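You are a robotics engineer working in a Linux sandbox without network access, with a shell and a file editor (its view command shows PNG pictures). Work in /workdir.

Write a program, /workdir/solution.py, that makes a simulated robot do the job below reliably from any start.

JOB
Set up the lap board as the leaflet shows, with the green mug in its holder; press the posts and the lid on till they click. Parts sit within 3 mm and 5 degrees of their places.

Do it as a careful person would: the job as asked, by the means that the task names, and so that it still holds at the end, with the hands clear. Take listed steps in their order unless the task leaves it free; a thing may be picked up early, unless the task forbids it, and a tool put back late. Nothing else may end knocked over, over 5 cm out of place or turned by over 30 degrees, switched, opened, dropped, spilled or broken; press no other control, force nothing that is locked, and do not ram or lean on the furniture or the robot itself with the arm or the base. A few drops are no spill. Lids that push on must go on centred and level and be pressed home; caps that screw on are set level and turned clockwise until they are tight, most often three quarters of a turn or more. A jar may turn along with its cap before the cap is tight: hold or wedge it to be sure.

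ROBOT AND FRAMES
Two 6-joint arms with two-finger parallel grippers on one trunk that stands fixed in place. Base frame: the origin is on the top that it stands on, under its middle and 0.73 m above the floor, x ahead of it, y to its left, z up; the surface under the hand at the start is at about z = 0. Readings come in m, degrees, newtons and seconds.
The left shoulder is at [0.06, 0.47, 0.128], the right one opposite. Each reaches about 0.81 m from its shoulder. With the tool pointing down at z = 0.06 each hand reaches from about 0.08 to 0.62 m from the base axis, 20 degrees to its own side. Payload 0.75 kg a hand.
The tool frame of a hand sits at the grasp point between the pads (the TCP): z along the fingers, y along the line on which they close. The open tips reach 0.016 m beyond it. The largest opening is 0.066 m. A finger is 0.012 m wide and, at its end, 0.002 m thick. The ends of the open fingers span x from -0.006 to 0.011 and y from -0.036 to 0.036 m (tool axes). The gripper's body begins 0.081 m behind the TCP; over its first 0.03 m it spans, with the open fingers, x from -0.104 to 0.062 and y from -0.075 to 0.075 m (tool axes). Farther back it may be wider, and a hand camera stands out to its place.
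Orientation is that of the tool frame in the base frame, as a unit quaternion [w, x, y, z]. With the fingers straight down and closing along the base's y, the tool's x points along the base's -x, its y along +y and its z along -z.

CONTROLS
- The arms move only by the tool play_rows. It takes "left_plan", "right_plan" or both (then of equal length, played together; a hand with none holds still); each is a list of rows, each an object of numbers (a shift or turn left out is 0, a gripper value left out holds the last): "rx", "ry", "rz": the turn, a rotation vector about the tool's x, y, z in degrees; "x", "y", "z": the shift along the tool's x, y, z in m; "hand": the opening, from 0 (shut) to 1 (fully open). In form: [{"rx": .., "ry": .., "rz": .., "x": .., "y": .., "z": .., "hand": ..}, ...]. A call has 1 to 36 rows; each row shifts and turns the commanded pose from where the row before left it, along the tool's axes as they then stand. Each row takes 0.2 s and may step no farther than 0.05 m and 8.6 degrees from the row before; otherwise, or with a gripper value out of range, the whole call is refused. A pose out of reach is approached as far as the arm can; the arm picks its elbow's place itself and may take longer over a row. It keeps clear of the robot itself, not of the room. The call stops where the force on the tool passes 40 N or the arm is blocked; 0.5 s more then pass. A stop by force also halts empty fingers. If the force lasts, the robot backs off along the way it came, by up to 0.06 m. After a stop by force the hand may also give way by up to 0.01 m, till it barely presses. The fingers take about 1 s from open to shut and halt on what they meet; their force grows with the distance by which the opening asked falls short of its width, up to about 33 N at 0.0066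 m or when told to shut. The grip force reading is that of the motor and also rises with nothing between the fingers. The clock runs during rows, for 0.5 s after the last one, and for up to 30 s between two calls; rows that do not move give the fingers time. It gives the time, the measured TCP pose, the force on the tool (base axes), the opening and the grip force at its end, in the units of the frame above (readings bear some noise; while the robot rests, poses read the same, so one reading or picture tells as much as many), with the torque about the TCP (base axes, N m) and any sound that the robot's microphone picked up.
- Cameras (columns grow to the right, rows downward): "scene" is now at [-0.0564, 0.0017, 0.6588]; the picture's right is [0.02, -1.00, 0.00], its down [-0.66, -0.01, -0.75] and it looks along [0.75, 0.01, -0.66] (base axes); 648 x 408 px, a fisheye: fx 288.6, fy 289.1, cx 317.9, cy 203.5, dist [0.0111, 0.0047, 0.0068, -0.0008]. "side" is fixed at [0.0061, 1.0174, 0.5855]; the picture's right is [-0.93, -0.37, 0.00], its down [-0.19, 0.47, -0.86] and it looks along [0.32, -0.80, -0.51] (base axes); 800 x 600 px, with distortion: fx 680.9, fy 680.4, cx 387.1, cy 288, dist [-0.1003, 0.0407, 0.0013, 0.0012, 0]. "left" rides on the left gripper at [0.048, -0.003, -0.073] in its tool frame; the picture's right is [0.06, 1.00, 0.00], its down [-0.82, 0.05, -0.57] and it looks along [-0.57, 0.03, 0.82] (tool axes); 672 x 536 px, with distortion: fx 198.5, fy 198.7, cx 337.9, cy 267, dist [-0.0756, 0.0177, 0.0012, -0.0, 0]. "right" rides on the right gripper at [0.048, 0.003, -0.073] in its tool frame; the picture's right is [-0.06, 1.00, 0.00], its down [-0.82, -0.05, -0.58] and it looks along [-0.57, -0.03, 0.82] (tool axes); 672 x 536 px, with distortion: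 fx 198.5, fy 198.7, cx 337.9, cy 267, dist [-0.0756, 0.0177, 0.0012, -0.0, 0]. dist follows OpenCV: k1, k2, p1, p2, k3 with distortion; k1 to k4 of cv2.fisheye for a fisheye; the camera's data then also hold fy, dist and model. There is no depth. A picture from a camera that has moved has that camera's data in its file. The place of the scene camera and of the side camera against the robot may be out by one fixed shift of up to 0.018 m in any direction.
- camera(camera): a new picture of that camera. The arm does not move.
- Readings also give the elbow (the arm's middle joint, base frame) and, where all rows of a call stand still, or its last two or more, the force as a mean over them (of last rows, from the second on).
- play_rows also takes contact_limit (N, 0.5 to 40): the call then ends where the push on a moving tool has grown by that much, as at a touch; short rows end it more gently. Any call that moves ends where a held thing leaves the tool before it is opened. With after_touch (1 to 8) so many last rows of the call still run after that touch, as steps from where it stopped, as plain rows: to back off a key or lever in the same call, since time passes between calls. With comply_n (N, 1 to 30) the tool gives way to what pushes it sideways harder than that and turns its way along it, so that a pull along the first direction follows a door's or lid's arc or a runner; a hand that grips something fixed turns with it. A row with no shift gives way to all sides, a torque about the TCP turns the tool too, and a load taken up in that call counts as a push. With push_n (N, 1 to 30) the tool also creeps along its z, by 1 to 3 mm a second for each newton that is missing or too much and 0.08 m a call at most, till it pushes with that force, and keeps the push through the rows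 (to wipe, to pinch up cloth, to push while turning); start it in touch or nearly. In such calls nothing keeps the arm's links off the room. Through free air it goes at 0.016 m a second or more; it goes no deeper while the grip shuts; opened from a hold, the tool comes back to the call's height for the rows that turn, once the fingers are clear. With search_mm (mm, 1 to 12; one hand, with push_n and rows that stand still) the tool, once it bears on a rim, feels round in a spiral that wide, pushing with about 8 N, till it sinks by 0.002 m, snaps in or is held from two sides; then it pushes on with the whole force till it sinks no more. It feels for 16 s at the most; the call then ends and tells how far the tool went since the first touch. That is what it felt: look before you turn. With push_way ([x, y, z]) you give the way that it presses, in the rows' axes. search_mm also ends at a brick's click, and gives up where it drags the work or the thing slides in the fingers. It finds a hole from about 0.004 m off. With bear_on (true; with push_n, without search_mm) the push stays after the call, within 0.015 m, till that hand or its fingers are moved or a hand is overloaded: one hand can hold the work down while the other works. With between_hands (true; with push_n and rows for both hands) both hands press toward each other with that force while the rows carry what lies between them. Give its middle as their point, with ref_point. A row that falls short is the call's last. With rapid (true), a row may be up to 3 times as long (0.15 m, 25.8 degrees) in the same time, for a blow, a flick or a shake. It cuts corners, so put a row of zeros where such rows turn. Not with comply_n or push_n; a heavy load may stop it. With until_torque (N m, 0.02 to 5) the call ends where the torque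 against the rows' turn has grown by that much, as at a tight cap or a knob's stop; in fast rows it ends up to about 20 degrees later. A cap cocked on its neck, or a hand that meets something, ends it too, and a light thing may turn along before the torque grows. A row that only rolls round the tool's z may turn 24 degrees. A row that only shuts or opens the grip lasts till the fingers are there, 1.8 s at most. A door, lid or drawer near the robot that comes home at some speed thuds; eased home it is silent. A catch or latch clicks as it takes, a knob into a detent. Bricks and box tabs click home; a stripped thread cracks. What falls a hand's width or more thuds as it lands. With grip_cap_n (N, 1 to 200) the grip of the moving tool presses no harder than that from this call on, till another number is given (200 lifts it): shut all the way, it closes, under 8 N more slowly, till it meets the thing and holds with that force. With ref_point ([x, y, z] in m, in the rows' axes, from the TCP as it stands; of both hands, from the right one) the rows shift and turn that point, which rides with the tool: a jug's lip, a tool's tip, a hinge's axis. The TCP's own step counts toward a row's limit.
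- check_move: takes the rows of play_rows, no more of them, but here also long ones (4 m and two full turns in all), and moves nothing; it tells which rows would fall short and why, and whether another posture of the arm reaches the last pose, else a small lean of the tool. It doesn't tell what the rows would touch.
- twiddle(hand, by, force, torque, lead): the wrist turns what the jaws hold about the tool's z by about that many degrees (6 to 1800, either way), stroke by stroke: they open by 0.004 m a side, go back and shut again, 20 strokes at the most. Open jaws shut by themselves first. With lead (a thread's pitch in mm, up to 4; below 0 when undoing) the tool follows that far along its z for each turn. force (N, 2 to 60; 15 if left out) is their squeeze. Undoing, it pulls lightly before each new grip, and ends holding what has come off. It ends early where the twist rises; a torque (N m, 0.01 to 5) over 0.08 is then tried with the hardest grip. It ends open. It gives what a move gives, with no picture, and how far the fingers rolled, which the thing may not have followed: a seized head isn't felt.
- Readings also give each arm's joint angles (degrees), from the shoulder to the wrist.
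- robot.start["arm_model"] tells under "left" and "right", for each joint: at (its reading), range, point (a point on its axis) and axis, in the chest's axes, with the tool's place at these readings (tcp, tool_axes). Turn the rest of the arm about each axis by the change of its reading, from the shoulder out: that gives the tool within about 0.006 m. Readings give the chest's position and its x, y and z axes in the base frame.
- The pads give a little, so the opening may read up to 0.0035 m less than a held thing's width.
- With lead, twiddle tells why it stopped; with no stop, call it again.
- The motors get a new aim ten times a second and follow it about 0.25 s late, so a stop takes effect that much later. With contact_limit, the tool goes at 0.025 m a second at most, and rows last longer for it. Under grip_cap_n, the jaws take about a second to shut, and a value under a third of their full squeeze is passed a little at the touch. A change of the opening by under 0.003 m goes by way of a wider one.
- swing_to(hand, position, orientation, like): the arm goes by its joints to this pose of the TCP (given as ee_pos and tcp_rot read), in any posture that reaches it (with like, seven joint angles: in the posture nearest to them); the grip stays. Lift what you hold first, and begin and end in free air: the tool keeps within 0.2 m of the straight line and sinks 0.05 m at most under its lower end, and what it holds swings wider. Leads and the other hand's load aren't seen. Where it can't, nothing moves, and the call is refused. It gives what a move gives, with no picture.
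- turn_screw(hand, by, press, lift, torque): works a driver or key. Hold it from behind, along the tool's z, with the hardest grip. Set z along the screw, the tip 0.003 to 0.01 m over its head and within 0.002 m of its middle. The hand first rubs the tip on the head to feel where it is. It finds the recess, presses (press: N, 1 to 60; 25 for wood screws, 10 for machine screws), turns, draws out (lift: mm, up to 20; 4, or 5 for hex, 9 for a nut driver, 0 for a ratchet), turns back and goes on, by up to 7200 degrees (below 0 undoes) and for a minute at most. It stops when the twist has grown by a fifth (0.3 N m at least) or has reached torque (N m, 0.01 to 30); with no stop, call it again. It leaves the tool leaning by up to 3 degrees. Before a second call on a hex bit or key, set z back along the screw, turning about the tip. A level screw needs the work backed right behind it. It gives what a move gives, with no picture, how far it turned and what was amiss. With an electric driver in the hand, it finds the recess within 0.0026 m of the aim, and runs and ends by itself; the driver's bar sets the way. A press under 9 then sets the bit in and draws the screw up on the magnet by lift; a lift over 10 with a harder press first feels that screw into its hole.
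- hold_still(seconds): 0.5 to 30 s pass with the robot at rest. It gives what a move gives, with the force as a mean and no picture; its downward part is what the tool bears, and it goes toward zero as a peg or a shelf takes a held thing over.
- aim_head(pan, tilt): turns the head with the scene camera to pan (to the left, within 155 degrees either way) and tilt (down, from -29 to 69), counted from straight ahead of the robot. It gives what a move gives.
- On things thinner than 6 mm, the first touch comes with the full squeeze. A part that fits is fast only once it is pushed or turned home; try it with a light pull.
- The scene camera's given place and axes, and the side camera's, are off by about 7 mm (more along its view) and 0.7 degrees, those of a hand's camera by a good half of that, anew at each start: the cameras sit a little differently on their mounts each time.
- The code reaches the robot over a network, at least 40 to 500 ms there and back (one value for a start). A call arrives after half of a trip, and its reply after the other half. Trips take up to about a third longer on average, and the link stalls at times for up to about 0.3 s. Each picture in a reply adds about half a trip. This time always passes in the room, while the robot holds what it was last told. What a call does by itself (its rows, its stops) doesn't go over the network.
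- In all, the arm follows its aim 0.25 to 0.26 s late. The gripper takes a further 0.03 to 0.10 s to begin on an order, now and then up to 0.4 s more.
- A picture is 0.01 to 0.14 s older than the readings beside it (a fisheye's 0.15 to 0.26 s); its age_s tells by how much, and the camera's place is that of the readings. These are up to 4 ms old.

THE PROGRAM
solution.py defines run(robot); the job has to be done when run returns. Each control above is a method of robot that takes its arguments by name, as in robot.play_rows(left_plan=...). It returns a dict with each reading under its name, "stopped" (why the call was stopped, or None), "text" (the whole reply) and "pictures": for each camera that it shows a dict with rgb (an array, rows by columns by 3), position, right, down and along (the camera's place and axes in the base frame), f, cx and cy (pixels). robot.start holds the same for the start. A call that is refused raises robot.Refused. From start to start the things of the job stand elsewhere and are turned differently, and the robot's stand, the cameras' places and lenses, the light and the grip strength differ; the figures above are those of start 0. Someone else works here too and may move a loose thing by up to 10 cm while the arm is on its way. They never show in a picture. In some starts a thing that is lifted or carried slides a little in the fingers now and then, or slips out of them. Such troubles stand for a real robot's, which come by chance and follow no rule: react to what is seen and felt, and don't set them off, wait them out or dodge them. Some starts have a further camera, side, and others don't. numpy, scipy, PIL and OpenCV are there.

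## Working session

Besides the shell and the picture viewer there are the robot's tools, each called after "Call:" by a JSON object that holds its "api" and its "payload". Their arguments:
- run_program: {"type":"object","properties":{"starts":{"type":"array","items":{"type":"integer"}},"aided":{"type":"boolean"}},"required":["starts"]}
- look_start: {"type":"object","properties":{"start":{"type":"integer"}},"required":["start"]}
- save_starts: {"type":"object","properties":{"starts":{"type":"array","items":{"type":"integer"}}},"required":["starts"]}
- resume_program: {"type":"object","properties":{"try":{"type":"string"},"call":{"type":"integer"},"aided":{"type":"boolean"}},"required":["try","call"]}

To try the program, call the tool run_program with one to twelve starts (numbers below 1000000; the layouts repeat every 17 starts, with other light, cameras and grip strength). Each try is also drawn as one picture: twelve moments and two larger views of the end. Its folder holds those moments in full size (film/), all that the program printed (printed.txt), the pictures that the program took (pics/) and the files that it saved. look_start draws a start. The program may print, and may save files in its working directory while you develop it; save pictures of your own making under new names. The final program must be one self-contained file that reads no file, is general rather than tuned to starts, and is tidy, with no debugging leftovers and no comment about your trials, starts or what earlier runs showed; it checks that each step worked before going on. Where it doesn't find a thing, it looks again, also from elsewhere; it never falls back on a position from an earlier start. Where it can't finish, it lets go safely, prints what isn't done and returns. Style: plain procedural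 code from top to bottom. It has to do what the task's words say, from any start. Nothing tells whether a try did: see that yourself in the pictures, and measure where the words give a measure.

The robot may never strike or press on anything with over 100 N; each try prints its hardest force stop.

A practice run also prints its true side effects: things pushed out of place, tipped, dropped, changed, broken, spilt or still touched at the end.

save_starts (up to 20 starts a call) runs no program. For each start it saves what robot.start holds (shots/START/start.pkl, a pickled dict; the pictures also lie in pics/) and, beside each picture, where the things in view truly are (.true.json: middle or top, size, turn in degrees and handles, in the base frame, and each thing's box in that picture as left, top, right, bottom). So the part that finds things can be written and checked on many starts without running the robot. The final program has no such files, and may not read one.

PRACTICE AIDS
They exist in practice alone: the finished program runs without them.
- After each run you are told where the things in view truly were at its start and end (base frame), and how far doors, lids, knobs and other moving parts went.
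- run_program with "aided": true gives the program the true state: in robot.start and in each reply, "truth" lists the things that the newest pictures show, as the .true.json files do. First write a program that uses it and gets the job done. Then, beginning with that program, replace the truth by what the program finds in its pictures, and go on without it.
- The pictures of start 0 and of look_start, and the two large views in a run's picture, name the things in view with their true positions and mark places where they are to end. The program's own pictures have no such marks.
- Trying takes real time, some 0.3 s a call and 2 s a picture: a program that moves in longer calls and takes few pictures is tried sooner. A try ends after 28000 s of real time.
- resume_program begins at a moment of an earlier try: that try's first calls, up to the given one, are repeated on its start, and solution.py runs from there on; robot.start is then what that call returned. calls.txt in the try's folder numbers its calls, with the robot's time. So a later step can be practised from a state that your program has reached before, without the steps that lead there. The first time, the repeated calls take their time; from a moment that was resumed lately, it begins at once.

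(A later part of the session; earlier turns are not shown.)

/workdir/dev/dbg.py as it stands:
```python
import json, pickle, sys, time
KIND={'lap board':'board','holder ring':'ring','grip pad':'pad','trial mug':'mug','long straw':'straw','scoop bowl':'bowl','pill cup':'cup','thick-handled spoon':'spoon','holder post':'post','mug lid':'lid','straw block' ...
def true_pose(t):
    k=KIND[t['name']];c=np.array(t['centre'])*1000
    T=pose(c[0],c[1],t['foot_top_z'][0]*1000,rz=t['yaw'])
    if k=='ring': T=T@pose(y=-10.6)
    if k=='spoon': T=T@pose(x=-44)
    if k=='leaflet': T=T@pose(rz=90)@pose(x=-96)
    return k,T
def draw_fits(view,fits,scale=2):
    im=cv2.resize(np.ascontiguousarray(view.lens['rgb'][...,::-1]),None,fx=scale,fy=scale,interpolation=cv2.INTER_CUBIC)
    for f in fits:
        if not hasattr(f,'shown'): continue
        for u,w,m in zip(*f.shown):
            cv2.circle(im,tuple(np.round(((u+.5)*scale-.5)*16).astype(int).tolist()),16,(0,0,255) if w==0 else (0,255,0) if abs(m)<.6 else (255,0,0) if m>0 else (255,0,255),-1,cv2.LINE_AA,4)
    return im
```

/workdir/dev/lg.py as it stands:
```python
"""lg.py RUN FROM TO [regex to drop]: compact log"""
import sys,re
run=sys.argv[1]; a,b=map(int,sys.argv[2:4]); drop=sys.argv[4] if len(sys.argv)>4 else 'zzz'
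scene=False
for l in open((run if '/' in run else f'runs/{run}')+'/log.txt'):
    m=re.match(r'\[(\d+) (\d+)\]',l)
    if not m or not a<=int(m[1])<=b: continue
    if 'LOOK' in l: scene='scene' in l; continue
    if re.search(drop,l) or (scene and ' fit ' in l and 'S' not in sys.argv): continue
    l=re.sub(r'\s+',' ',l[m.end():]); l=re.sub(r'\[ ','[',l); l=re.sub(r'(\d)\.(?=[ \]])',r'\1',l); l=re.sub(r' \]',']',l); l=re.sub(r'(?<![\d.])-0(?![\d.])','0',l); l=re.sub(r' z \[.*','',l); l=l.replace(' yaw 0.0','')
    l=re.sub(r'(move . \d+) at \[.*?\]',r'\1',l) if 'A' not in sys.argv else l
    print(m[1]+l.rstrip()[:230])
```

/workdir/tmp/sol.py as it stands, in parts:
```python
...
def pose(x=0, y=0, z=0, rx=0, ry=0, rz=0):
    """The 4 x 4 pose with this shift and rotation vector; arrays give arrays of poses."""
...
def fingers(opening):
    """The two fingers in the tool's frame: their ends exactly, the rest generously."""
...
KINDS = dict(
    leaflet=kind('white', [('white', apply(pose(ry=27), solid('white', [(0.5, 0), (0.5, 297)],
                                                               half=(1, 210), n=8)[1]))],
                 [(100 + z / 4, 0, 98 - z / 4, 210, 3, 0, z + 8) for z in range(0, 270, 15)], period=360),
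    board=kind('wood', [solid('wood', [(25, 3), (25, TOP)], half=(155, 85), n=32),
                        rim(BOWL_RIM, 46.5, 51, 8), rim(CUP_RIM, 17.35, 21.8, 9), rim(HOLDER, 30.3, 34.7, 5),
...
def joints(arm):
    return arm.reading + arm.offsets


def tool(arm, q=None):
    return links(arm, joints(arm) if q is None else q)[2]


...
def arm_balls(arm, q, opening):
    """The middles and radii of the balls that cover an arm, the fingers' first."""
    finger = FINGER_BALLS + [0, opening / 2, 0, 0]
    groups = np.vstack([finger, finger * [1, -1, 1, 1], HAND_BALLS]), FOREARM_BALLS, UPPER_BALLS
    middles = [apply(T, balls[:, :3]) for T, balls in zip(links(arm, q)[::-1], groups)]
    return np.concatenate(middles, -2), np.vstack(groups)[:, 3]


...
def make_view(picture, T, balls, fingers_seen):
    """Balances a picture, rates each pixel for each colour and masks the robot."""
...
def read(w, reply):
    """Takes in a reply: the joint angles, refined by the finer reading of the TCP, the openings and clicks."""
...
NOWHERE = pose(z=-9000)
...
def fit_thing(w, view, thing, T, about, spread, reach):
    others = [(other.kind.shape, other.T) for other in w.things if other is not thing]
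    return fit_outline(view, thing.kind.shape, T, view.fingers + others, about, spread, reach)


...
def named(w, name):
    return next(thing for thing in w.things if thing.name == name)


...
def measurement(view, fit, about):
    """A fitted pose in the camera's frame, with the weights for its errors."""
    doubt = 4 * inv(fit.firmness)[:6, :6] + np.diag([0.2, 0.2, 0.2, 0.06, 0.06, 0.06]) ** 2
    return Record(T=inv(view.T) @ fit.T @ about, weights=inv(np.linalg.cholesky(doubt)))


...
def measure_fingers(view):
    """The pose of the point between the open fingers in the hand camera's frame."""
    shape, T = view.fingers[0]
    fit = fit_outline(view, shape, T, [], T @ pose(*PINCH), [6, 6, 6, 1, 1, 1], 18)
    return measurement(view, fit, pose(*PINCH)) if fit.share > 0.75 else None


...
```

Call:
{"api": "run_program", "payload": {"starts": [0,1,2,5,12,13], "aided": true}}

```text
start 0: the program ran to its end; ended at 1082 s after 750 calls; force stops 0; side effects: none; picture: runs/008_start0/film.png
truly, at the start (base frame, m): lap board middle [0.297, 0.054, 0.014], turned -179.0 degrees; holder ring middle [0.47, 0.519, 0.008], turned 31.0 degrees; grip pad middle [0.502, -0.334, 0.006], turned -47.0 degrees; trial mug middle [0.403, -0.169, 0.063], turned 132.0 degrees; long straw middle [0.344, -0.337, 0.1], turned -92.0 degrees; scoop bowl middle [0.277, 0.293, 0.023], turned -2.0 degrees; pill cup middle [0.498, 0.39, 0.019], turned -41.0 degrees; thick-handled spoon middle [0.227, -0.207, 0.013], turned 178.0 degrees; holder post middle [0.193, 0.39, 0.04], turned 113.0 degrees; holder post middle [0.202, 0.21, 0.04], turned 85.0 degrees; holder post middle [0.389, 0.313, 0.04], turned 128.0 degrees; mug lid middle [0.158, -0.304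, 0.016], turned -70.0 degrees; leaflet middle [0.604, 0.074, 0.133], turned -90.0 degrees; straw block middle [0.344, -0.337, 0.023], turned -92.0 degrees
truly, at the end (base frame, m): lap board middle [0.297, 0.054, 0.014], turned -179.0 degrees; holder ring middle [0.208, 0.046, 0.084], turned -59.0 degrees; grip pad middle [0.199, 0.041, 0.024], turned -16.0 degrees; trial mug middle [0.199, 0.039, 0.092], turned -157.0 degrees; long straw middle [0.2, 0.039, 0.128], turned -50.0 degrees; scoop bowl middle [0.398, 0.021, 0.041], turned 61.0 degrees; pill cup middle [0.3, -0.017, 0.037], turned -91.0 degrees; thick-handled spoon middle [0.355, 0.127, 0.031], turned -178.0 degrees; holder post middle [0.149, 0.067, 0.058], turned 144.0 degrees; holder post middle [0.248, 0.07, 0.058], turned 75.0 degrees; holder post middle [0.2, -0.017, 0.058], turned 39.0 degrees; mug lid middle [0.199, 0.039, 0.163], turned 1.0 degrees; straw block middle [0.345, -0.336, 0.023], turned -92.0 degrees; cutlery grip middle [0.35, -0.726, 0.054], turned -99.0 degrees
Trouble: the pad does not sit well
Trouble: the bowl does not sit well
Trouble: the spoon does not sit well
The lap board is set up.

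start 1: the program ran to its end; ended at 523 s after 340 calls; force stops 0; side effects: none; picture: runs/008_start1/film.png
truly, at the start (base frame, m): lap board middle [0.289, -0.006, 0.014], turned -85.0 degrees; holder ring middle [0.341, 0.441, 0.008], turned 51.0 degrees; grip pad middle [0.293, -0.282, 0.006], turned -92.0 degrees; trial mug middle [0.416, -0.438, 0.063], turned -29.0 degrees; long straw middle [0.29, -0.464, 0.1], turned -116.0 degrees; scoop bowl middle [0.34, 0.262, 0.023], turned -93.0 degrees; pill cup middle [0.508, 0.265, 0.019], turned 146.0 degrees; thick-handled spoon middle [0.525, -0.285, 0.013], turned -170.0 degrees; holder post middle [0.185, 0.32, 0.04], turned 89.0 degrees; holder post middle [0.088, 0.242, 0.04], turned -92.0 degrees; holder post middle [0.128, 0.363, 0.04], turned -15.0 degrees; mug lid middle [0.055, -0.277, 0.016], turned 1.0 degrees; leaflet middle [0.559, -0.021, 0.133], turned -88.0 degrees; straw block middle [0.288, -0.465, 0.023], turned -112.0 degrees
truly, at the end (base frame, m): lap board middle [0.289, -0.006, 0.014], turned -85.0 degrees; holder ring middle [0.341, 0.441, 0.008], turned 51.0 degrees; grip pad middle [0.31, -0.102, 0.024], turned -77.0 degrees; trial mug middle [0.416, -0.438, 0.063], turned -29.0 degrees; long straw middle [0.29, -0.464, 0.1], turned -116.0 degrees; scoop bowl middle [0.34, 0.262, 0.023], turned -93.0 degrees; pill cup middle [0.508, 0.265, 0.019], turned 146.0 degrees; thick-handled spoon middle [0.525, -0.285, 0.013], turned -170.0 degrees; holder post middle [0.366, -0.097, 0.058], turned -165.0 degrees; holder post middle [0.286, -0.154, 0.058], turned -87.0 degrees; holder post middle [0.128, 0.363, 0.04], turned -15.0 degrees; mug lid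 middle [0.055, -0.277, 0.016], turned 1.0 degrees; straw block middle [0.288, -0.465, 0.023], turned -112.0 degrees
Trouble: the left hand does not get to its place
Trouble: it found no way there; nothing moved
Trouble: it found no way there; nothing moved
Trouble: it found no way there; nothing moved
Trouble: it found no way there; nothing moved
Trouble: the left hand does not get to its place
Trouble: the left hand does not get to its place
Trouble: the left hand does not get to its place
Trouble: it found no way there; nothing moved
Not done: post, ring, mug, lid, straw, cup, bowl, spoon

start 2: the program ran to its end; ended at 1203 s after 768 calls; force stops 0; side effects: none; picture: runs/008_start2/film.png
truly, at the start (base frame, m): lap board middle [0.242, 0.023, 0.014], turned -179.0 degrees; holder ring middle [0.45, 0.428, 0.008], turned 148.0 degrees; grip pad middle [0.431, -0.478, 0.006], turned -167.0 degrees; trial mug middle [0.185, -0.314, 0.063], turned 86.0 degrees; long straw middle [0.419, -0.339, 0.1], turned -118.0 degrees; scoop bowl middle [0.326, 0.26, 0.023], turned -92.0 degrees; pill cup middle [0.134, 0.354, 0.019], turned -80.0 degrees; thick-handled spoon middle [0.228, -0.183, 0.013], turned 0.0 degrees; holder post middle [0.414, 0.199, 0.04], turned 76.0 degrees; holder post middle [0.152, 0.164, 0.04], turned -8.0 degrees; holder post middle [0.56, 0.304, 0.04], turned -129.0 degrees; mug lid middle [0.304, -0.287, 0.016], turned -106.0 degrees; leaflet middle [0.547, 0.057, 0.133], turned -90.0 degrees; straw block middle [0.419, -0.339, 0.023], turned -118.0 degrees
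truly, at the end (base frame, m): lap board middle [0.242, 0.28, 0.014], turned -149.0 degrees; holder ring middle [0.154, 0.218, 0.084], turned 91.0 degrees; grip pad middle [0.165, 0.22, 0.024], turned -60.0 degrees; trial mug middle [0.165, 0.217, 0.092], turned 153.0 degrees; long straw middle [0.164, 0.216, 0.128], turned -133.0 degrees; scoop bowl middle [0.235, 0.471, 0.023], turned -70.0 degrees; pill cup middle [0.124, 0.36, 0.019], turned -84.0 degrees; thick-handled spoon middle [0.228, -0.183, 0.013], turned 0.0 degrees; holder post middle [0.108, 0.218, 0.058], turned -32.0 degrees; holder post middle [0.194, 0.171, 0.058], turned 6.0 degrees; holder post middle [0.192, 0.269, 0.058], turned 52.0 degrees; mug lid middle [0.165, 0.217, 0.163], turned -64.0 degrees; straw block middle [0.419, -0.34, 0.023], turned -118.0 degrees
Trouble: the board is not where it was
Trouble: the left arm stopped: stopped in row 2 (left hand): the held thing left the tool; the commanded pose is now the measured one
Trouble: the board is not where it was
Trouble: the mug does not go into its place
Trouble: the mug does not go into its place
Trouble: the mug does not go into its place
Trouble: the mug does not go into its place
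Trouble: the mug does not go into its place
Trouble: the left hand does not get to its place
Trouble: it found no way there; nothing moved
Trouble: it found no way there; nothing moved
Trouble: it found no way there; nothing moved
Trouble: it found no way there; nothing moved
Trouble: it found no way there; nothing moved
Trouble: it found no way there; nothing moved
Trouble: it found no way there; nothing moved
Trouble: it found no way there; nothing moved
Not done: cup, bowl, spoon

start 5: the program ran to its end; ended at 809 s after 505 calls; force stops 0; side effects: none; picture: runs/008_start5/film.png
truly, at the start (base frame, m): lap board middle [0.258, 0.083, 0.014], turned 90.0 degrees; holder ring middle [0.333, 0.545, 0.008], turned 7.0 degrees; grip pad middle [0.263, -0.423, 0.006], turned -155.0 degrees; trial mug middle [0.129, -0.265, 0.063], turned -132.0 degrees; long straw middle [0.365, -0.292, 0.1], turned -100.0 degrees; scoop bowl middle [0.394, 0.357, 0.023], turned -88.0 degrees; pill cup middle [0.202, 0.406, 0.019], turned -76.0 degrees; thick-handled spoon middle [0.261, -0.135, 0.013], turned 1.0 degrees; holder post middle [0.447, 0.199, 0.04], turned 47.0 degrees; holder post middle [0.429, 0.133, 0.04], turned -67.0 degrees; holder post middle [0.462, 0.489, 0.04], turned 56.0 degrees; mug lid middle [0.261, -0.241, 0.016], turned -102.0 degrees; leaflet middle [0.587, 0.128, 0.133], turned -91.0 degrees; straw block middle [0.365, -0.292, 0.023], turned -100.0 degrees
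truly, at the end (base frame, m): lap board middle [0.258, 0.084, 0.014], turned 90.0 degrees; holder ring middle [0.253, 0.192, 0.084], turned -30.0 degrees; grip pad middle [0.247, 0.183, 0.024], turned 169.0 degrees; trial mug middle [0.249, 0.183, 0.092], turned -150.0 degrees; long straw middle [0.369, -0.282, 0.1], turned -112.0 degrees; scoop bowl middle [0.394, 0.357, 0.023], turned -88.0 degrees; pill cup middle [0.202, 0.406, 0.019], turned -76.0 degrees; thick-handled spoon middle [0.261, -0.135, 0.013], turned 1.0 degrees; holder post middle [0.19, 0.183, 0.058], turned 76.0 degrees; holder post middle [0.275, 0.232, 0.058], turned -107.0 degrees; holder post middle [0.275, 0.133, 0.058], turned -5.0 degrees; mug lid middle [0.249, 0.183, 0.163], turned -75.0 degrees; straw block middle [0.366, -0.285, 0.023], turned -97.0 degrees; cutlery grip middle [0.35, -0.726, 0.054], turned -99.0 degrees
Trouble: the mug does not go into its place
Trouble: the lid is not where it was
Trouble: the lid does not go into its place
Trouble: the left arm stopped: stopped in row 18 (left hand): the arm was blocked (forearm on something outside); the commanded pose is now the measured one
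Trouble: the left arm stopped: stopped in row 18 (left hand): the arm was blocked (forearm on something outside); the commanded pose is now the measured one
Trouble: the left arm stopped: stopped in row 18 (left hand): the arm was blocked (forearm on something outside); the commanded pose is now the measured one
Trouble: the left arm stopped: stopped in row 18 (left hand): the arm was blocked (forearm on something outside); the commanded pose is now the measured one
Trouble: the left arm stopped: stopped in row 18 (left hand): the arm was blocked (forearm on something outside); the commanded pose is now the measured one
Trouble: the left arm stopped: stopped in row 17 (left hand): the arm was blocked (forearm on something outside); the commanded pose is now the measured one
Trouble: the left arm stopped: stopped in row 18 (left hand): the arm was blocked (forearm on something outside); the commanded pose is now the measured one
Trouble: the left arm stopped: stopped in row 17 (left hand): the arm was blocked (forearm on something outside); the commanded pose is now the measured one
Trouble: the left arm stopped: stopped in row 18 (left hand): the arm was blocked (forearm on something outside); the commanded pose is now the measured one
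Not done: straw, cup, bowl, spoon

start 12: the program ran to its end; ended at 719 s after 395 calls; force stops 0; side effects: none; picture: runs/008_start12/film.png
truly, at the start (base frame, m): lap board middle [0.268, 0.08, 0.014], turned 2.0 degrees; holder ring middle [0.112, 0.315, 0.008], turned 153.0 degrees; grip pad middle [0.096, -0.344, 0.006], turned 166.0 degrees; trial mug middle [0.391, -0.4, 0.063], turned -136.0 degrees; long straw middle [0.393, -0.267, 0.1], turned -113.0 degrees; scoop bowl middle [0.359, 0.37, 0.023], turned -86.0 degrees; pill cup middle [0.524, 0.395, 0.019], turned -81.0 degrees; thick-handled spoon middle [0.309, -0.111, 0.013], turned -1.0 degrees; holder post middle [0.48, 0.32, 0.04], turned 85.0 degrees; holder post middle [0.198, 0.565, 0.04], turned 168.0 degrees; holder post middle [0.271, 0.504, 0.04], turned -15.0 degrees; mug lid middle [0.095, -0.174, 0.016], turned -2.0 degrees; straw block middle [0.393, -0.267, 0.023], turned -113.0 degrees; cutlery grip middle [0.35, -0.726, 0.054], turned -99.0 degrees; cutlery grip middle [0.35, -0.794, 0.054], turned -94.0 degrees; cutlery grip middle [0.35, -0.862, 0.054], turned -84.0 degrees
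truly, at the end (base frame, m): lap board middle [0.268, 0.08, 0.014], turned 2.0 degrees; holder ring middle [0.376, 0.091, 0.084], turned -118.0 degrees; grip pad middle [0.366, 0.095, 0.024], turned 11.0 degrees; trial mug middle [0.367, 0.097, 0.092], turned -95.0 degrees; long straw middle [0.393, -0.267, 0.1], turned -113.0 degrees; scoop bowl middle [0.359, 0.37, 0.023], turned -86.0 degrees; pill cup middle [0.524, 0.395, 0.019], turned -81.0 degrees; thick-handled spoon middle [0.309, -0.111, 0.013], turned -1.0 degrees; holder post middle [0.318, 0.065, 0.058], turned -62.0 degrees; holder post middle [0.364, 0.153, 0.058], turned 21.0 degrees; holder post middle [0.416, 0.069, 0.058], turned -38.0 degrees; mug lid middle [0.367, 0.097, 0.163], turned 40.0 degrees; cutlery grip middle [0.35, -0.726, 0.054], turned -99.0 degrees; straw block middle [0.393, -0.267, 0.023], turned -113.0 degrees
Trouble: the straw is not where it was
Trouble: the straw is not where it was
Trouble: the straw is not where it was
Trouble: the straw is not where it was
Trouble: the straw is not where it was
Trouble: the straw is not where it was
Trouble: the straw is not where it was
Trouble: the straw is not where it was
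Trouble: the straw is not where it was
Not done: straw, cup, bowl, spoon

start 13: the program ran to its end; ended at 702 s after 406 calls; force stops 0; side effects: none; picture: runs/008_start13/film.png
truly, at the start (base frame, m): lap board middle [0.349, -0.039, 0.014], turned -86.0 degrees; holder ring middle [0.332, 0.47, 0.008], turned 141.0 degrees; grip pad middle [0.08, -0.15, 0.006], turned -5.0 degrees; trial mug middle [0.356, -0.326, 0.063], turned 175.0 degrees; long straw middle [0.401, -0.45, 0.1], turned -80.0 degrees; scoop bowl middle [0.368, 0.262, 0.023], turned 56.0 degrees; pill cup middle [0.092, 0.152, 0.019], turned 146.0 degrees; thick-handled spoon middle [0.183, -0.33, 0.013], turned -161.0 degrees; holder post middle [0.263, 0.328, 0.04], turned 3.0 degrees; holder post middle [0.499, 0.21, 0.04], turned -176.0 degrees; holder post middle [0.116, -0.001, 0.04], turned 176.0 degrees; mug lid middle [0.287, -0.518, 0.016], turned 62.0 degrees; leaflet middle [0.601, -0.031, 0.133], turned -89.0 degrees; straw block middle [0.401, -0.45, 0.023], turned -80.0 degrees
truly, at the end (base frame, m): lap board middle [0.349, -0.039, 0.014], turned -86.0 degrees; holder ring middle [0.364, -0.146, 0.084], turned 154.0 degrees; grip pad middle [0.368, -0.137, 0.024], turned -43.0 degrees; trial mug middle [0.369, -0.138, 0.092], turned -152.0 degrees; long straw middle [0.403, -0.447, 0.1], turned -96.0 degrees; scoop bowl middle [0.368, 0.262, 0.023], turned 56.0 degrees; pill cup middle [0.092, 0.152, 0.019], turned 146.0 degrees; thick-handled spoon middle [0.183, -0.33, 0.013], turned -161.0 degrees; holder post middle [0.425, -0.131, 0.058], turned -94.0 degrees; holder post middle [0.336, -0.089, 0.058], turned -173.0 degrees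; holder post middle [0.343, -0.187, 0.058], turned -150.0 degrees; mug lid middle [0.369, -0.138, 0.163], turned 114.0 degrees; straw block middle [0.4, -0.45, 0.023], turned -81.0 degrees
Trouble: the straw is not where it was
Trouble: the straw is not where it was
Trouble: the straw is not where it was
Trouble: the straw is not where it was
Trouble: the straw is not where it was
Trouble: the straw is not where it was
Trouble: the straw is not where it was
Trouble: the straw is not where it was
Trouble: the straw is not where it was
Not done: straw, cup, bowl, spoon
```

```bash
cd /workdir; grep -n "TROUBLE\|TEXT\|REFUSED" runs/008_start2/log.txt | cut -c1-220 | head -40; tail -1 runs/008_start*/log.txt | grep END
```

```text
276:[132 220] TEXT play_rows None heard: snap
295:[143 235] TROUBLE place the board is not where it was
307:[153 251] TEXT play_rows stopped in row 2 (left hand): the held thing left the tool; the commanded pose is now the measured one stopped in row 2 (left hand): the held thing left the tool; the commanded pose is now th
308:[153 251] TROUBLE place the left arm stopped: stopped in row 2 (left hand): the held thing left the tool; the commanded pose is now the measured one
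309:[153 251] TROUBLE clear_hand the left arm stopped: stopped in row 2 (left hand): the held thing left the tool; the commanded pose is now the measured one
377:[183 296] TROUBLE place the board is not where it was
379:[184 298] TEXT play_rows None heard: pop
468:[228 360] TEXT play_rows None heard: snap
542:[266 422] TEXT play_rows None heard: snap
608:[299 477] TEXT play_rows None heard: snap
734:[354 559] TROUBLE place the mug does not go into its place
816:[385 610] TROUBLE place the mug does not go into its place
899:[416 662] TROUBLE place the mug does not go into its place
971:[447 712] TROUBLE place the mug does not go into its place
1060:[485 773] TROUBLE place the mug does not go into its place
1381:[601 959] TEXT play_rows None heard: snap
1549:[701 1102] TROUBLE pick the left hand does not get to its place
1581:[709 1114] REFUSED swing_to it found no way there; nothing moved
1613:[717 1126] REFUSED swing_to it found no way there; nothing moved
1645:[725 1138] REFUSED swing_to it found no way there; nothing moved
1677:[733 1149] REFUSED swing_to it found no way there; nothing moved
1709:[741 1161] REFUSED swing_to it found no way there; nothing moved
1741:[749 1173] REFUSED swing_to it found no way there; nothing moved
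1773:[757 1185] REFUSED swing_to it found no way there; nothing moved
1805:[765 1197] REFUSED swing_to it found no way there; nothing movedtail: option used in invalid context -- 1
```

```bash
cd /workdir && cat > dev/tr.py <<'EOF'
"""tr.py RUN: when things truly moved (aided runs)"""
import sys,pickle,numpy as np
moves,views=pickle.load(open('/workdir/runs/%s/data.pkl'%sys.argv[1],'rb'))
last={}
for v in views:
    for t in v['truth']:
        n=t['name']; c=np.r_[np.array(t['centre'])*1000,t['yaw'],t['tilt']]
        if len(sys.argv)>2 and not any(a in n for a in sys.argv[2:]): continue
        L=last.setdefault(n,[])
        if not any(np.abs(c-o)[[0,1,2,4]].max()<2.5 for o in (L if 'post' in n or 'cutlery' in n else L[-1:])):
            L.append(c); print(v['n'],v['arm'],n,c.round().astype(int), [a['held'] for a in v['arms']])
EOF
python dev/tr.py 008_start2 board bowl cup
```

```text
9 None lap board [ 242   23   14 -179    0] [None, None]
9 None scoop bowl [326 260  23 -92   0] [None, None]
9 None pill cup [134 354  19 -80   0] [None, None]
143 left lap board [ 243   21   26 -178    7] ['post', None]
147 left lap board [ 240  289   20 -150    4] ['post', None]
147 left scoop bowl [235 471  23 -70   0] ['post', None]
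147 left pill cup [124 367  24 -76  19] ['post', None]
159 None lap board [ 242  288   14 -150    0] [None, None]
180 left lap board [ 242  279   52 -148   19] ['post', None]
180 left pill cup [124 366  23 -78  23] ['post', None]
183 left lap board [ 239  282   31 -150    8] ['post', None]
187 left lap board [ 243  280   14 -149    0] ['post', None]
473 right pill cup [124 365  23 -79  20] [None, None]
629 right pill cup [124 365  22 -80  16] [None, 'straw']
651 right pill cup [124 363  21 -82   9] [None, 'straw']
680 right pill cup [124 360  19 -84   0] [None, None]
```

```bash
cd /workdir && python dev/lg.py 008_start2 97 147 'plan' A | cut -c1-210
```

```text
97 press 0 1 miss [0.4 -0.9 0.2] [-0.2 -0.1 0.1] F [0.4 -1.7 -0.9] open 56.2 clicks 0
99 fit pad share 0.99 n 162 moved [0 0 0.1 0.1 -0.3 0.1] ERR [3.2 0.3 -0.1] tilt 0.5/1
99 fit board share 0.96 n 214 moved [0 -0.3 0 -0.1 -0.1 0.1] ERR [3.3 0.3 1.2] yaw 0.1 tilt 0.2/0
99 misfit pad [1.6 3.4 0.5]
99 RELEASE right
100 fingers (68,) -> 66.1 0.0
101 move r 6 at [148.3 10.9 66.4] miss [-0.3 -0.2 -1.8] [0.03 0.27 -0.09 0.01 0.13 0] F [0.7 0.1 -2.2] open 66.1
101 INSPECT right pad board
103 fit board share 0.96 n 277 moved [-0.3 0.4 -0.4 0 -0.1 0.1] ERR [3 0.9 0.9] yaw 0.2 tilt 0.1/0
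103 fit pad share 0.91 n 87 moved [0.1 0.4 -2.2 0.2 -0.5 0.1] ERR [2.7 0.5 0.7] tilt 0.8/0
103 misfit pad [1.5 1.2 0.8]
103 PARK left
103 PARK right
104 move r 21 at [259.8 -471.7 362.7] miss [-2.4 -1.7 1.7] [-0.31 -0.56 0.06 -0.18 0.02 0.02] F [1.3 0 1.7] open 66.1
104 SURVEY
106 PICK left post
106 APPROACH left post
107 fingers (66,) -> 66.1 0.0
108 move l 13 at [155.7 166.8 108.2] miss [1.2 -0.3 0.2] [0.35 0.27 -0.34 -0.26 0.32 0.52] F [1 -0.7 0.8] open 66.1
110 fit board share 0.97 n 151 moved [-3.3 -3.2 0.6 -0.3 0.5 -0.2] ERR [-0.2 -2.2 1.6] yaw 0.1 tilt 0.6/0
110 fit post share 0.92 n 66 moved [-1.9 -3.9 0.1 0 0.2 1.9] ERR [0.5 -0.8 -0.4] tilt 0.2/0
111 fingers (44,) -> 43.9 0.0
112 move l 3 at [154.5 163.1 90.8] miss [2 -0.2 -0.2] [0.38 0.19 -0.17 -0.1 0.05 0.45] F [0.5 -0.8 1.6] open 43.9
112 settle 0 miss [2 -0.2 -0.2] [0 0.1 0] bias [0.09 0.15 -0.21 0.07 0.23 0.14]
113 move l 6 at [152.3 163.2 38.6] miss [-0.3 0 0.6] [0.07 -0.05 -0.08 -0.21 0.19 0.15] F [1.1 -1.3 0.7] open 43.9
115 fit post share 0.93 n 122 moved [0.1 -0.6 0.4 0 0.5 0.4] ERR [0.6 -1.4 -0.1] tilt 0.5/0
115 settle 0 miss [-0.5 0.8 0.4] [0 0.2 0] bias [0.11 0.13 -0.23 0 0.29 0.19]
116 fingers (0,) -> 18.8 33.0
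117 move l 10 at [152.6 164.6 107] miss [0.5 1.3 -1.2] [0.17 -0.05 0.3 -0.02 -0.15 -0.09] F [-0.7 0.2 -2.2] open 18.8
119 fit post share 0.89 n 68 moved [-0.2 -0.4 -0.2 0.8 0.8 0] ERR [1.6 -0.9 -0.2] tilt 1.0/0
119 PLACE left board
120 move l 13 at [144.3 -50 91.1] miss [-0.5 -1 2.8] [-0.06 -0.34 0.05 -0.03 -0.23 0.11] F [0.4 -2.3 1.2] open 18.8
122 fit post share 0.86 n 69 moved [1.4 0 -1.8 0 -1.4 0] ERR [5.5 -0.4 3.9] tilt 1.9/2
122 fit board share 0.93 n 281 moved [5.2 1.2 2.3 -0.2 0.6 0] ERR [4.6 -1.1 2] yaw 0.1 tilt 0.6/0
123 move l 2 at [147.4 -48.8 74.1] miss [-2 0 -0.9] [-0.27 0.03 0.13 0.13 -0.06 0.06] F [-1.2 5.9 -1.3] open 18.8
124 move l 2 at [148.4 -49.5 75] miss [-0.6 -0.6 0.9] [0.06 0.02 -0.2 -0.36 0.09 0.05] F [0.2 0.8 0.4] open 18.8
125 move l 2 at [147.9 -49.2 73.4] miss [-1.9 -0.1 -0.1] [-0.26 0.14 -0.22 0.13 0.28 -0.23] F [-0.8 4.2 -0.7] open 18.8
126 move l 2 at [148.8 -50.3 73.4] miss [-0.4 -1 0] [0.04 0.01 -0.01 -0.24 -0.25 0.05] F [-0.5 -2.5 0.7] open 18.8
126 settle 4 miss [-1 -1.2 0] [-0.2 -0.3 0] bias [0 0.06 -0.21 -0.14 0.18 0.17]
128 fit post share 0.84 n 69 moved [0.3 0 -0.4 -0.1 -0.1 0] ERR [4.9 0.3 3.9] tilt 0.5/1
128 fit board share 0.98 n 246 moved [0.2 0 2.4 -0.3 0.6 0] ERR [4.8 -1.1 2.2] yaw 0.1 tilt 0.6/0
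129 move l 2 at [148.5 -49.6 70] miss [-1.6 -0.1 -0.3] [-0.27 0.06 -0.04 0.25 0.09 -0.15] F [-0.4 0.5 1.9] open 18.8
130 move l 2 at [149.4 -48.6 70.2] miss [-0.3 0.9 0.1] [0.03 0.01 -0.03 -0.1 0.3 -0.06] F [0.2 3.8 -0.9] open 18.8
131 move l 2 at [149.6 -49.7 70.2] miss [-0.1 -0.2 0.1] [-0.03 -0.01 0 0.02 -0.05 -0.08] F [0.3 -0.6 0.3] open 18.8
131 settle 3 miss [-0.2 -0.1 0.3] [0.1 -0.6 0] bias [-0.09 0.08 -0.24 -0.08 0.3 0.07]
131 SEAT left
132 TEXT play_rows None heard: snap
132 move l 4 at [150 -49.3 58.4] miss [-0.2 0.2 4.4] [-0.03 -0.51 0.07 0.01 0.15 0.1] F [-1.4 2.6 5.9] open 18.8
133 press 4 2 miss [-0.3 0 4.4] [-0.3 0 -0.1] F [0.3 -0.4 10.6] open 18.8 clicks 1
134 move l 9 at [150.4 -49.3 58.3] miss [-1.9 0.2 4.3] [-0.16 -0.5 0.07 -0.1 0.24 -0.11] F [0.3 -3 6.2] open 18.8
135 move l 2 at [150.3 -49.2 58.4] miss [0 0.3 4.4] [0.03 -0.51 0.07 -0.07 0.15 0.1] F [0 2.1 8] open 18.8
136 press 4 2 miss [0 0.1 4.4] [-0.3 0 -0.1] F [0.3 0.2 10.6] open 18.8 clicks 1
137 move l 9 at [150.4 -49.2 58.2] miss [-3.9 0.3 4.2] [-0.37 -0.55 0.18 -0.1 0.22 -0.03] F [-0.6 -2.5 5.8] open 18.8
138 move l 2 at [150.3 -49.4 58.3] miss [0 0.1 4.3] [0.03 -0.54 0.13 -0.07 0.06 0.1] F [-0.1 0.2 11.2] open 18.8
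139 press 4 2 miss [0 -0.1 4.3] [-0.4 0 0] F [0.2 3.1 4] open 18.8 clicks 1
140 move l 5 at [151.5 -44.7 73.6] miss [1.2 4.8 -12.4] [0.25 0.54 1.46 -0.09 -0.58 -0.06] F [0.1 3.3 -8.3] open 18.9
141 move l 1 at [152 -45.9 78.7] miss [1.8 3.6 -7.3] [0.25 0.54 0.47 0.01 0.23 -0.06] F [-0.4 3.3 -10.1] open 18.9
143 fit post share 0.70 n 61 moved [0.2 0 -0.3 0.9 -8.7 0] ERR [5.4 0.2 4.8] tilt 7.6/7
143 fit post share 0.69 n 62 moved [0.8 0.1 -4.3 0.9 -8.7 0] ERR [5.3 0.1 4.8] tilt 7.6/7
143 fit post share 0.69 n 62 moved [0.1 0.1 -4.5 0.9 3.2 0.1] ERR [5.3 0.3 5] tilt 7.7/7
143 fit post share 0.71 n 61 moved [1.4 0.1 -3.8 0.9 -20.6 -0.1] ERR [5.4 0 4.5] tilt 7.5/7
143 fit post share 0.52 n 59 moved [-14.7 2.9 -6.8 -1.9 -13.4 -1.4] ERR [8.5 -14.1 5.8] tilt 40.3/7
143 fit post share 0.23 n 82 moved [1 0.9 3.8 -1.2 -4.9 0.7] ERR [6.3 -1.1 -3.2] tilt 24.3/7
143 fit board share 0.14 n 261 moved [-7.5 -2.9 0.5 0.1 -0.1 -2.9] ERR [0 -6.9 -10.2] yaw -3.8 tilt 0.1/7
143 TROUBLE place the board is not where it was
143 CLEAR_HAND left
144 move l 5 at [151.3 -45.1 145] miss [-0.9 1 -6] [0.05 0 1.17 -0.33 -0.65 0.13] F [-1.1 7.9 -10.1] open 19.0
144 PLACE left
145 move l 15 at [187.4 184.9 68.6] miss [7.1 -24.4 13] [-0.7 -0.43 -2.91 0.05 -1.7 -0.14] F [8.7 -18.9 5.2] open 19.0
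147 fit post share 0.88 n 60 moved [-0.7 -0.1 0.6 0.5 0.3 0.1] ERR [0.3 1 2.1] tilt 4.9/4
```

```bash
cd /workdir && for s in 0 1 2 5 12 13; do echo == $s; grep -A1 " adjust" runs/008_start$s/log.txt | tail -2 | cut -c1-330 | tr -s ' '; grep END runs/008_start$s/log.txt; done; python dev/lg.py 008_start2 10 52 'plan|move |adjust|search' | cut -c1-170
```

```text
== 0
[48 93] adjust [ 0.27 -0.35 0.2 -1.78 -1.81 0.09 3.29 -1.15 -4.55 0.11 -0.09 -0.27] [-0.41 -0.15 -0.04 -0.57 0.73 -2.11 -1. 0.32 -3.01 -0.45 -0.17 0.07] [ 7.64 8.31 -0.07 -0.88 0.44 0.17] ERR [ 3.1 -2.9 1. ] yaw -0.4 tilt 0.0/0 z [0.0, 0.028] 0.7s
[48 93] worst 2.1
[750 1082] END real 1242 cpu 104
== 1
[48 100] adjust [ 0.83 -0.72 -0.04 -3.53 -0.15 -1.22 0.42 -0.8 3.99 -0.24 -0.2 0.07] [-0.61 -0. 0.14 -0.36 1.56 0.64 3.7 0.2 -8.5 -0.32 0. -0.11] [-1.4 7.73 1. 0.36 0.02 0.14] ERR [-0.7 -3.3 1. ] yaw 0.3 tilt 0.0/0 z [0.0, 0.028] 0.7s
[48 100] worst 2.4
[340 523] END real 466 cpu 40
== 2
[48 95] adjust [ 0.84 -0.16 1.06 -0.23 -0.4 0.16 3.43 2.21 -6.26 -0.4 0.18 0.19] [-0.33 0.04 -0.62 1.41 -0.04 1.62 -2.8 2.8 0.87 -0.15 0.56 0.05] [ 4.3 5.38 8.8 -0.52 -0.13 -0.78] ERR [2.7 1. 1. ] yaw 0.2 tilt 0.0/0 z [0.0, 0.028] 0.6s
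[48 95] worst 3.1
[768 1202] END real 1441 cpu 91
== 5
[48 87] adjust [-0.45 -0.08 0.22 2.19 -0.11 6.01 3.96 -3.64 -4.26 -0.38 -0.54 -0.05] [-1.63 -0.81 0.96 4.64 -0.67 -4.22 -5.32 4.59 2.09 0.24 0.53 -0.1 ] [-9.89 7.45 7.39 0.33 0.06 0.09] ERR [0.4 2.8 1. ] yaw -0.2 tilt 0.0/0 z [0.0, 0.028] 0.7s
[48 87] worst 2.0
[505 809] END real 799 cpu 63
== 12
[48 89] adjust [ 0.18 -0.51 0.5 -1.33 -1.16 -3.56 -3.26 -1.86 7.96 0.37 -0.12 -0.14] [ 0.52 0.36 -0.17 -2.35 0.52 -0.22 -1.92 -2.72 5.04 0.04 -0.41 0.07] [ 6.06 6.49 15.12 -0.61 0.12 -0.27] ERR [ 0.8 -2.6 1. ] yaw 0.4 tilt 0.0/0 z [0.0, 0.028] 0.7s
[48 89] worst 2.4
[395 719] END real 692 cpu 57
== 13
[48 97] adjust [ 0.19 -0.08 0.55 -0.78 -1.69 -1.68 -5.5 0.73 5.65 0.13 0.2 -0.03] [-1.09 -0.29 0.29 1.53 0.41 1.61 7.47 2.18 -3.98 -0.23 0.12 0.19] [-1.04 9.22 11.69 -0.04 -0.23 -0.35] ERR [ 1.8 -0.7 1. ] yaw -0.3 tilt 0.0/0 z [0.0, 0.028] 0.6s
[48 97] worst 2.6
[406 702] END real 710 cpu 57
14 fit board share 0.99 n 293 moved [11.7 18.6 2.8 1 0 0] ERR [-1.7 -13.9 3.8] yaw -0.5 tilt 1.0/0
14 fit board share 0.99 n 293 moved [0 0 0 0 0 0] ERR [-1.7 -13.9 3.8] yaw -0.5 tilt 1.0/0
14 fit fingers share 0.97 n 89 moved [-3.3 -2.2 5.1 0.5 -0.2 -0.1]
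14 worst 1.2
17 fit board share 0.95 n 200 moved [-5.8 1.8 2.8 0 0.4 1.1] ERR [6.2 -3.7 3.8] yaw 0.5 tilt 0.4/0
17 fit board share 0.95 n 200 moved [0 0 0 0 0 0] ERR [6.2 -3.7 3.8] yaw 0.5 tilt 0.4/0
17 fit fingers share 0.98 n 90 moved [-0.1 -0.1 0.3 0.3 -0.1 0.1]
17 worst 1.9
20 fit board share 0.99 n 285 moved [0.1 -2.1 -1.4 -0.2 -0.4 -0.4] ERR [-2.7 -5.2 -0.4] yaw -0.9 tilt 0.4/0
20 fit board share 0.99 n 285 moved [0 0 0 0 0 0] ERR [-2.7 -5.2 -0.4] yaw -0.9 tilt 0.4/0
20 fit fingers share 0.98 n 89 moved [-0.1 0 -0.1 0.1 -0.3 0]
20 worst 2.3
23 fit board share 0.97 n 260 moved [-1.4 -0.7 -0.5 0.5 0.7 0.2] ERR [-0.4 -2.2 0.5] yaw -0.4 tilt 0.9/0
23 fit board share 0.96 n 260 moved [0 0 0 0 0 0] ERR [-0.4 -2.2 0.5] yaw -0.4 tilt 0.9/0
23 fit fingers share 0.91 n 89 moved [0.1 -0.1 -0.7 0.2 -0.2 0.1]
23 worst 2.4
26 fit board share 0.94 n 282 moved [-0.1 -1 -0.2 0.6 -0.1 -0.2] ERR [-3.7 -1.2 0.8] yaw -0.7 tilt 0.6/0
26 fit board share 0.93 n 282 moved [0 0 0 0 0 0] ERR [-3.7 -1.2 0.8] yaw -0.6 tilt 0.6/0
26 fit fingers share 0.64 n 75 moved [-1.6 1.3 3.2 -0.1 -0.1 -0.1]
26 worst 2.3
29 fit board share 0.81 n 270 moved [0.3 1 -2.4 0.3 0.1 -0.1] ERR [-5.1 -3.1 -1.4] yaw -0.5 tilt 0.3/0
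29 fit board share 0.81 n 269 moved [0 0 0 0 0 0] ERR [-5.1 -3.1 -1.4] yaw -0.5 tilt 0.3/0
29 fit fingers share 1.00 n 71 moved [0.2 0 -0.9 0.1 -0.1 0.1]
29 worst 2.8
29 PARK left
33 fit board share 0.96 n 311 moved [-13.3 4.1 -4.7 0.9 2.3 2.6] ERR [8 -6.6 -3.7] yaw 2.2 tilt 2.5/0
33 fit board share 0.96 n 311 moved [0 0 0 0 0 0] ERR [8 -6.6 -3.7] yaw 2.2 tilt 2.5/0
33 fit fingers share 0.92 n 90 moved [2.8 -2.8 -1 0 -0.3 -0.1]
33 worst 2.8
36 fit board share 0.98 n 263 moved [6.2 -2.6 1.6 0.1 -1 0.6] ERR [-8 0.8 2.6] yaw 0.5 tilt 1.0/0
36 fit board share 0.98 n 263 moved [0 0 0 0 0 0] ERR [-8 0.8 2.6] yaw 0.4 tilt 1.0/0
36 fit fingers share 0.90 n 81 moved [0 0 -0.1 0 -0.2 0]
36 worst 2.9
39 fit board share 0.85 n 327 moved [0.6 -0.5 0.5 -0.1 0.1 0] ERR [1.5 0.6 1.5] yaw 0.4 tilt 0.1/0
39 fit board share 0.86 n 327 moved [0 0 0 0 0 0] ERR [1.5 0.6 1.6] yaw 0.4 tilt 0.2/0
39 fit fingers share 0.94 n 87 moved [0.2 0 -0.4 -0.2 0.3 -0.1]
39 worst 3.0
42 fit board share 0.98 n 261 moved [-0.1 0.5 -1.1 0.2 0.1 -0.1] ERR [2.7 0.1 -0.1] yaw 0.3 tilt 0.2/0
42 fit board share 0.98 n 261 moved [0 0 0 0 0 0] ERR [2.7 0.1 -0.1] yaw 0.3 tilt 0.2/0
42 fit fingers share 0.91 n 78 moved [0.2 0 -0.5 -0.1 0.3 -0.1]
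42 worst 3.0
45 fit board share 0.99 n 288 moved [0.2 -0.4 -0.2 0 0.3 -0.1] ERR [2.1 0.9 0.8] yaw 0.2 tilt 0.3/0
45 fit board share 0.99 n 288 moved [0 0 0 0 0 0] ERR [2.1 0.9 0.8] yaw 0.2 tilt 0.3/0
45 fit fingers share 0.96 n 93 moved [0.2 0 -0.3 -0.1 0.2 -0.1]
45 worst 3.1
48 fit board share 0.96 n 267 moved [0.7 0 -0.8 0 0 0] ERR [1.7 0.7 0.2] yaw 0.2 tilt 0.0/0
48 fit board share 0.96 n 267 moved [0 0 0 0 0 0] ERR [1.7 0.7 0.2] yaw 0.2 tilt 0.0/0
48 fit fingers share 1.00 n 93 moved [0.1 0 -0.2 0 0.3 0]
48 worst 3.1
48 PARK right
49 PARK left
49 PARK right
49 SURVEY
51 PICK right pad
51 APPROACH right pad
52 fingers (66,) -> 65.9 0.1
```

```bash
cd /workdir && export OMP_NUM_THREADS=1 OPENBLAS_NUM_THREADS=1 && cat > dev/rp.py <<'EOF'
"""Helpers to rebuild the views of a run: exec this file."""
import sys,pickle,glob; sys.path.insert(0,'/workdir/dev')
for f in sorted(glob.glob('/workdir/src/*.py')): exec(compile(open(f).read(),f,'exec'))
exec(open('/workdir/dev/dbg.py').read())
np.set_printoptions(suppress=True, linewidth=220, precision=2)
_R={}
def load(run):
    if run not in _R: _R.clear(); _R[run]=pickle.load(open(f'/workdir/runs/{run}/calls.pkl','rb'))+pickle.load(open(f'/workdir/runs/{run}/data.pkl','rb'))
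    return _R[run]
def rebuild(run,n):
    start,calls,moves,views=load(run); v=next(v for v in views if v['n']==n)
    w=Record(things=[Record(name=k,kind=KINDS[k],T=T,on=None,goal=NOWHERE) for k,T in v['things']],arms=[Record(**a) for a in v['arms']])
    arm=next((a for a in w.arms if a.name==v['arm']),None)
    for a in w.arms:
        if a.held: a.held=min([t for t in w.things if t.name==a.held],key=lambda t:norm(t.T[:3,3]-tool(a)[:3,3]))
    p=dict(calls[n-1][2]['pictures'][v['arm'] or 'scene']); p['rgb']=cv2.imdecode(p['rgb'],1)
    balls=[np.concatenate(e) for e in zip(*[arm_balls(o,joints(o),o.opening) for o in w.arms if o is not arm])]
    view=make_view(p,v['T'],balls,[(fingers(arm.opening),tool(arm))] if arm else [])
    return w,arm,view,v
EOF
cat > tmp/c1.py <<'EOF'
exec(open('dev/rp.py').read())
out={}
for run in sys.argv[2:]:
    start,calls,moves,views=load(run); D=[]; B0=None
    for v in views:
        tb=[t for t in v['truth'] if t['name']=='lap board']
        if not tb: continue
        B=true_pose(tb[0])[1]; B0=B if B0 is None else B0
        if abs(B-B0).max()>1.5: break
        if not v['arm']: continue
        w,arm,view,_=rebuild(run,v['n']); b=named(w,'board')
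        if arm.held: arm.held.T=tool(arm)@arm.hold
        if norm(view.T[:2,3]-B[:2,3])>380: continue
        f=fit_thing(w,view,b,B,B,[30,30,15,5,5,8],32 if v['n']<50 else 13)
        f=fit_thing(w,view,b,f.T,f.T,[30,30,30,8,8,8],4)
        if f.share<.8 or f.count<120: continue
        mv=[m for m in moves if m[0]<=v['n'] and m[1]==arm.name][-1]
        D.append(dict(n=v['n'],arm=arm.name,q=arm.reading,given=arm.given_mount,m=measurement(view,f,pose()),B=B,held=arm.held and arm.held.name,lead=arm.command-arm.reading,last=mv[3][-1]-(mv[3][-2] if len(mv[3])>1 else mv[2]),share=f.share,fing=measure_fingers(view) if arm.opening>60 else None))
    out[run]=D; print(run,len(D))
pickle.dump(out,open(sys.argv[1],'wb'))
EOF
(python tmp/c1.py tmp/cal_a.pkl 008_start0 008_start1 008_start2 &) ; python tmp/c1.py tmp/cal_b.pkl 008_start5 008_start12 008_start13 007_start9; sleep 5
```

```text
008_start0 88
008_start1 25
008_start2 22
008_start5 40
008_start12 29
008_start13 32
007_start9 54
```

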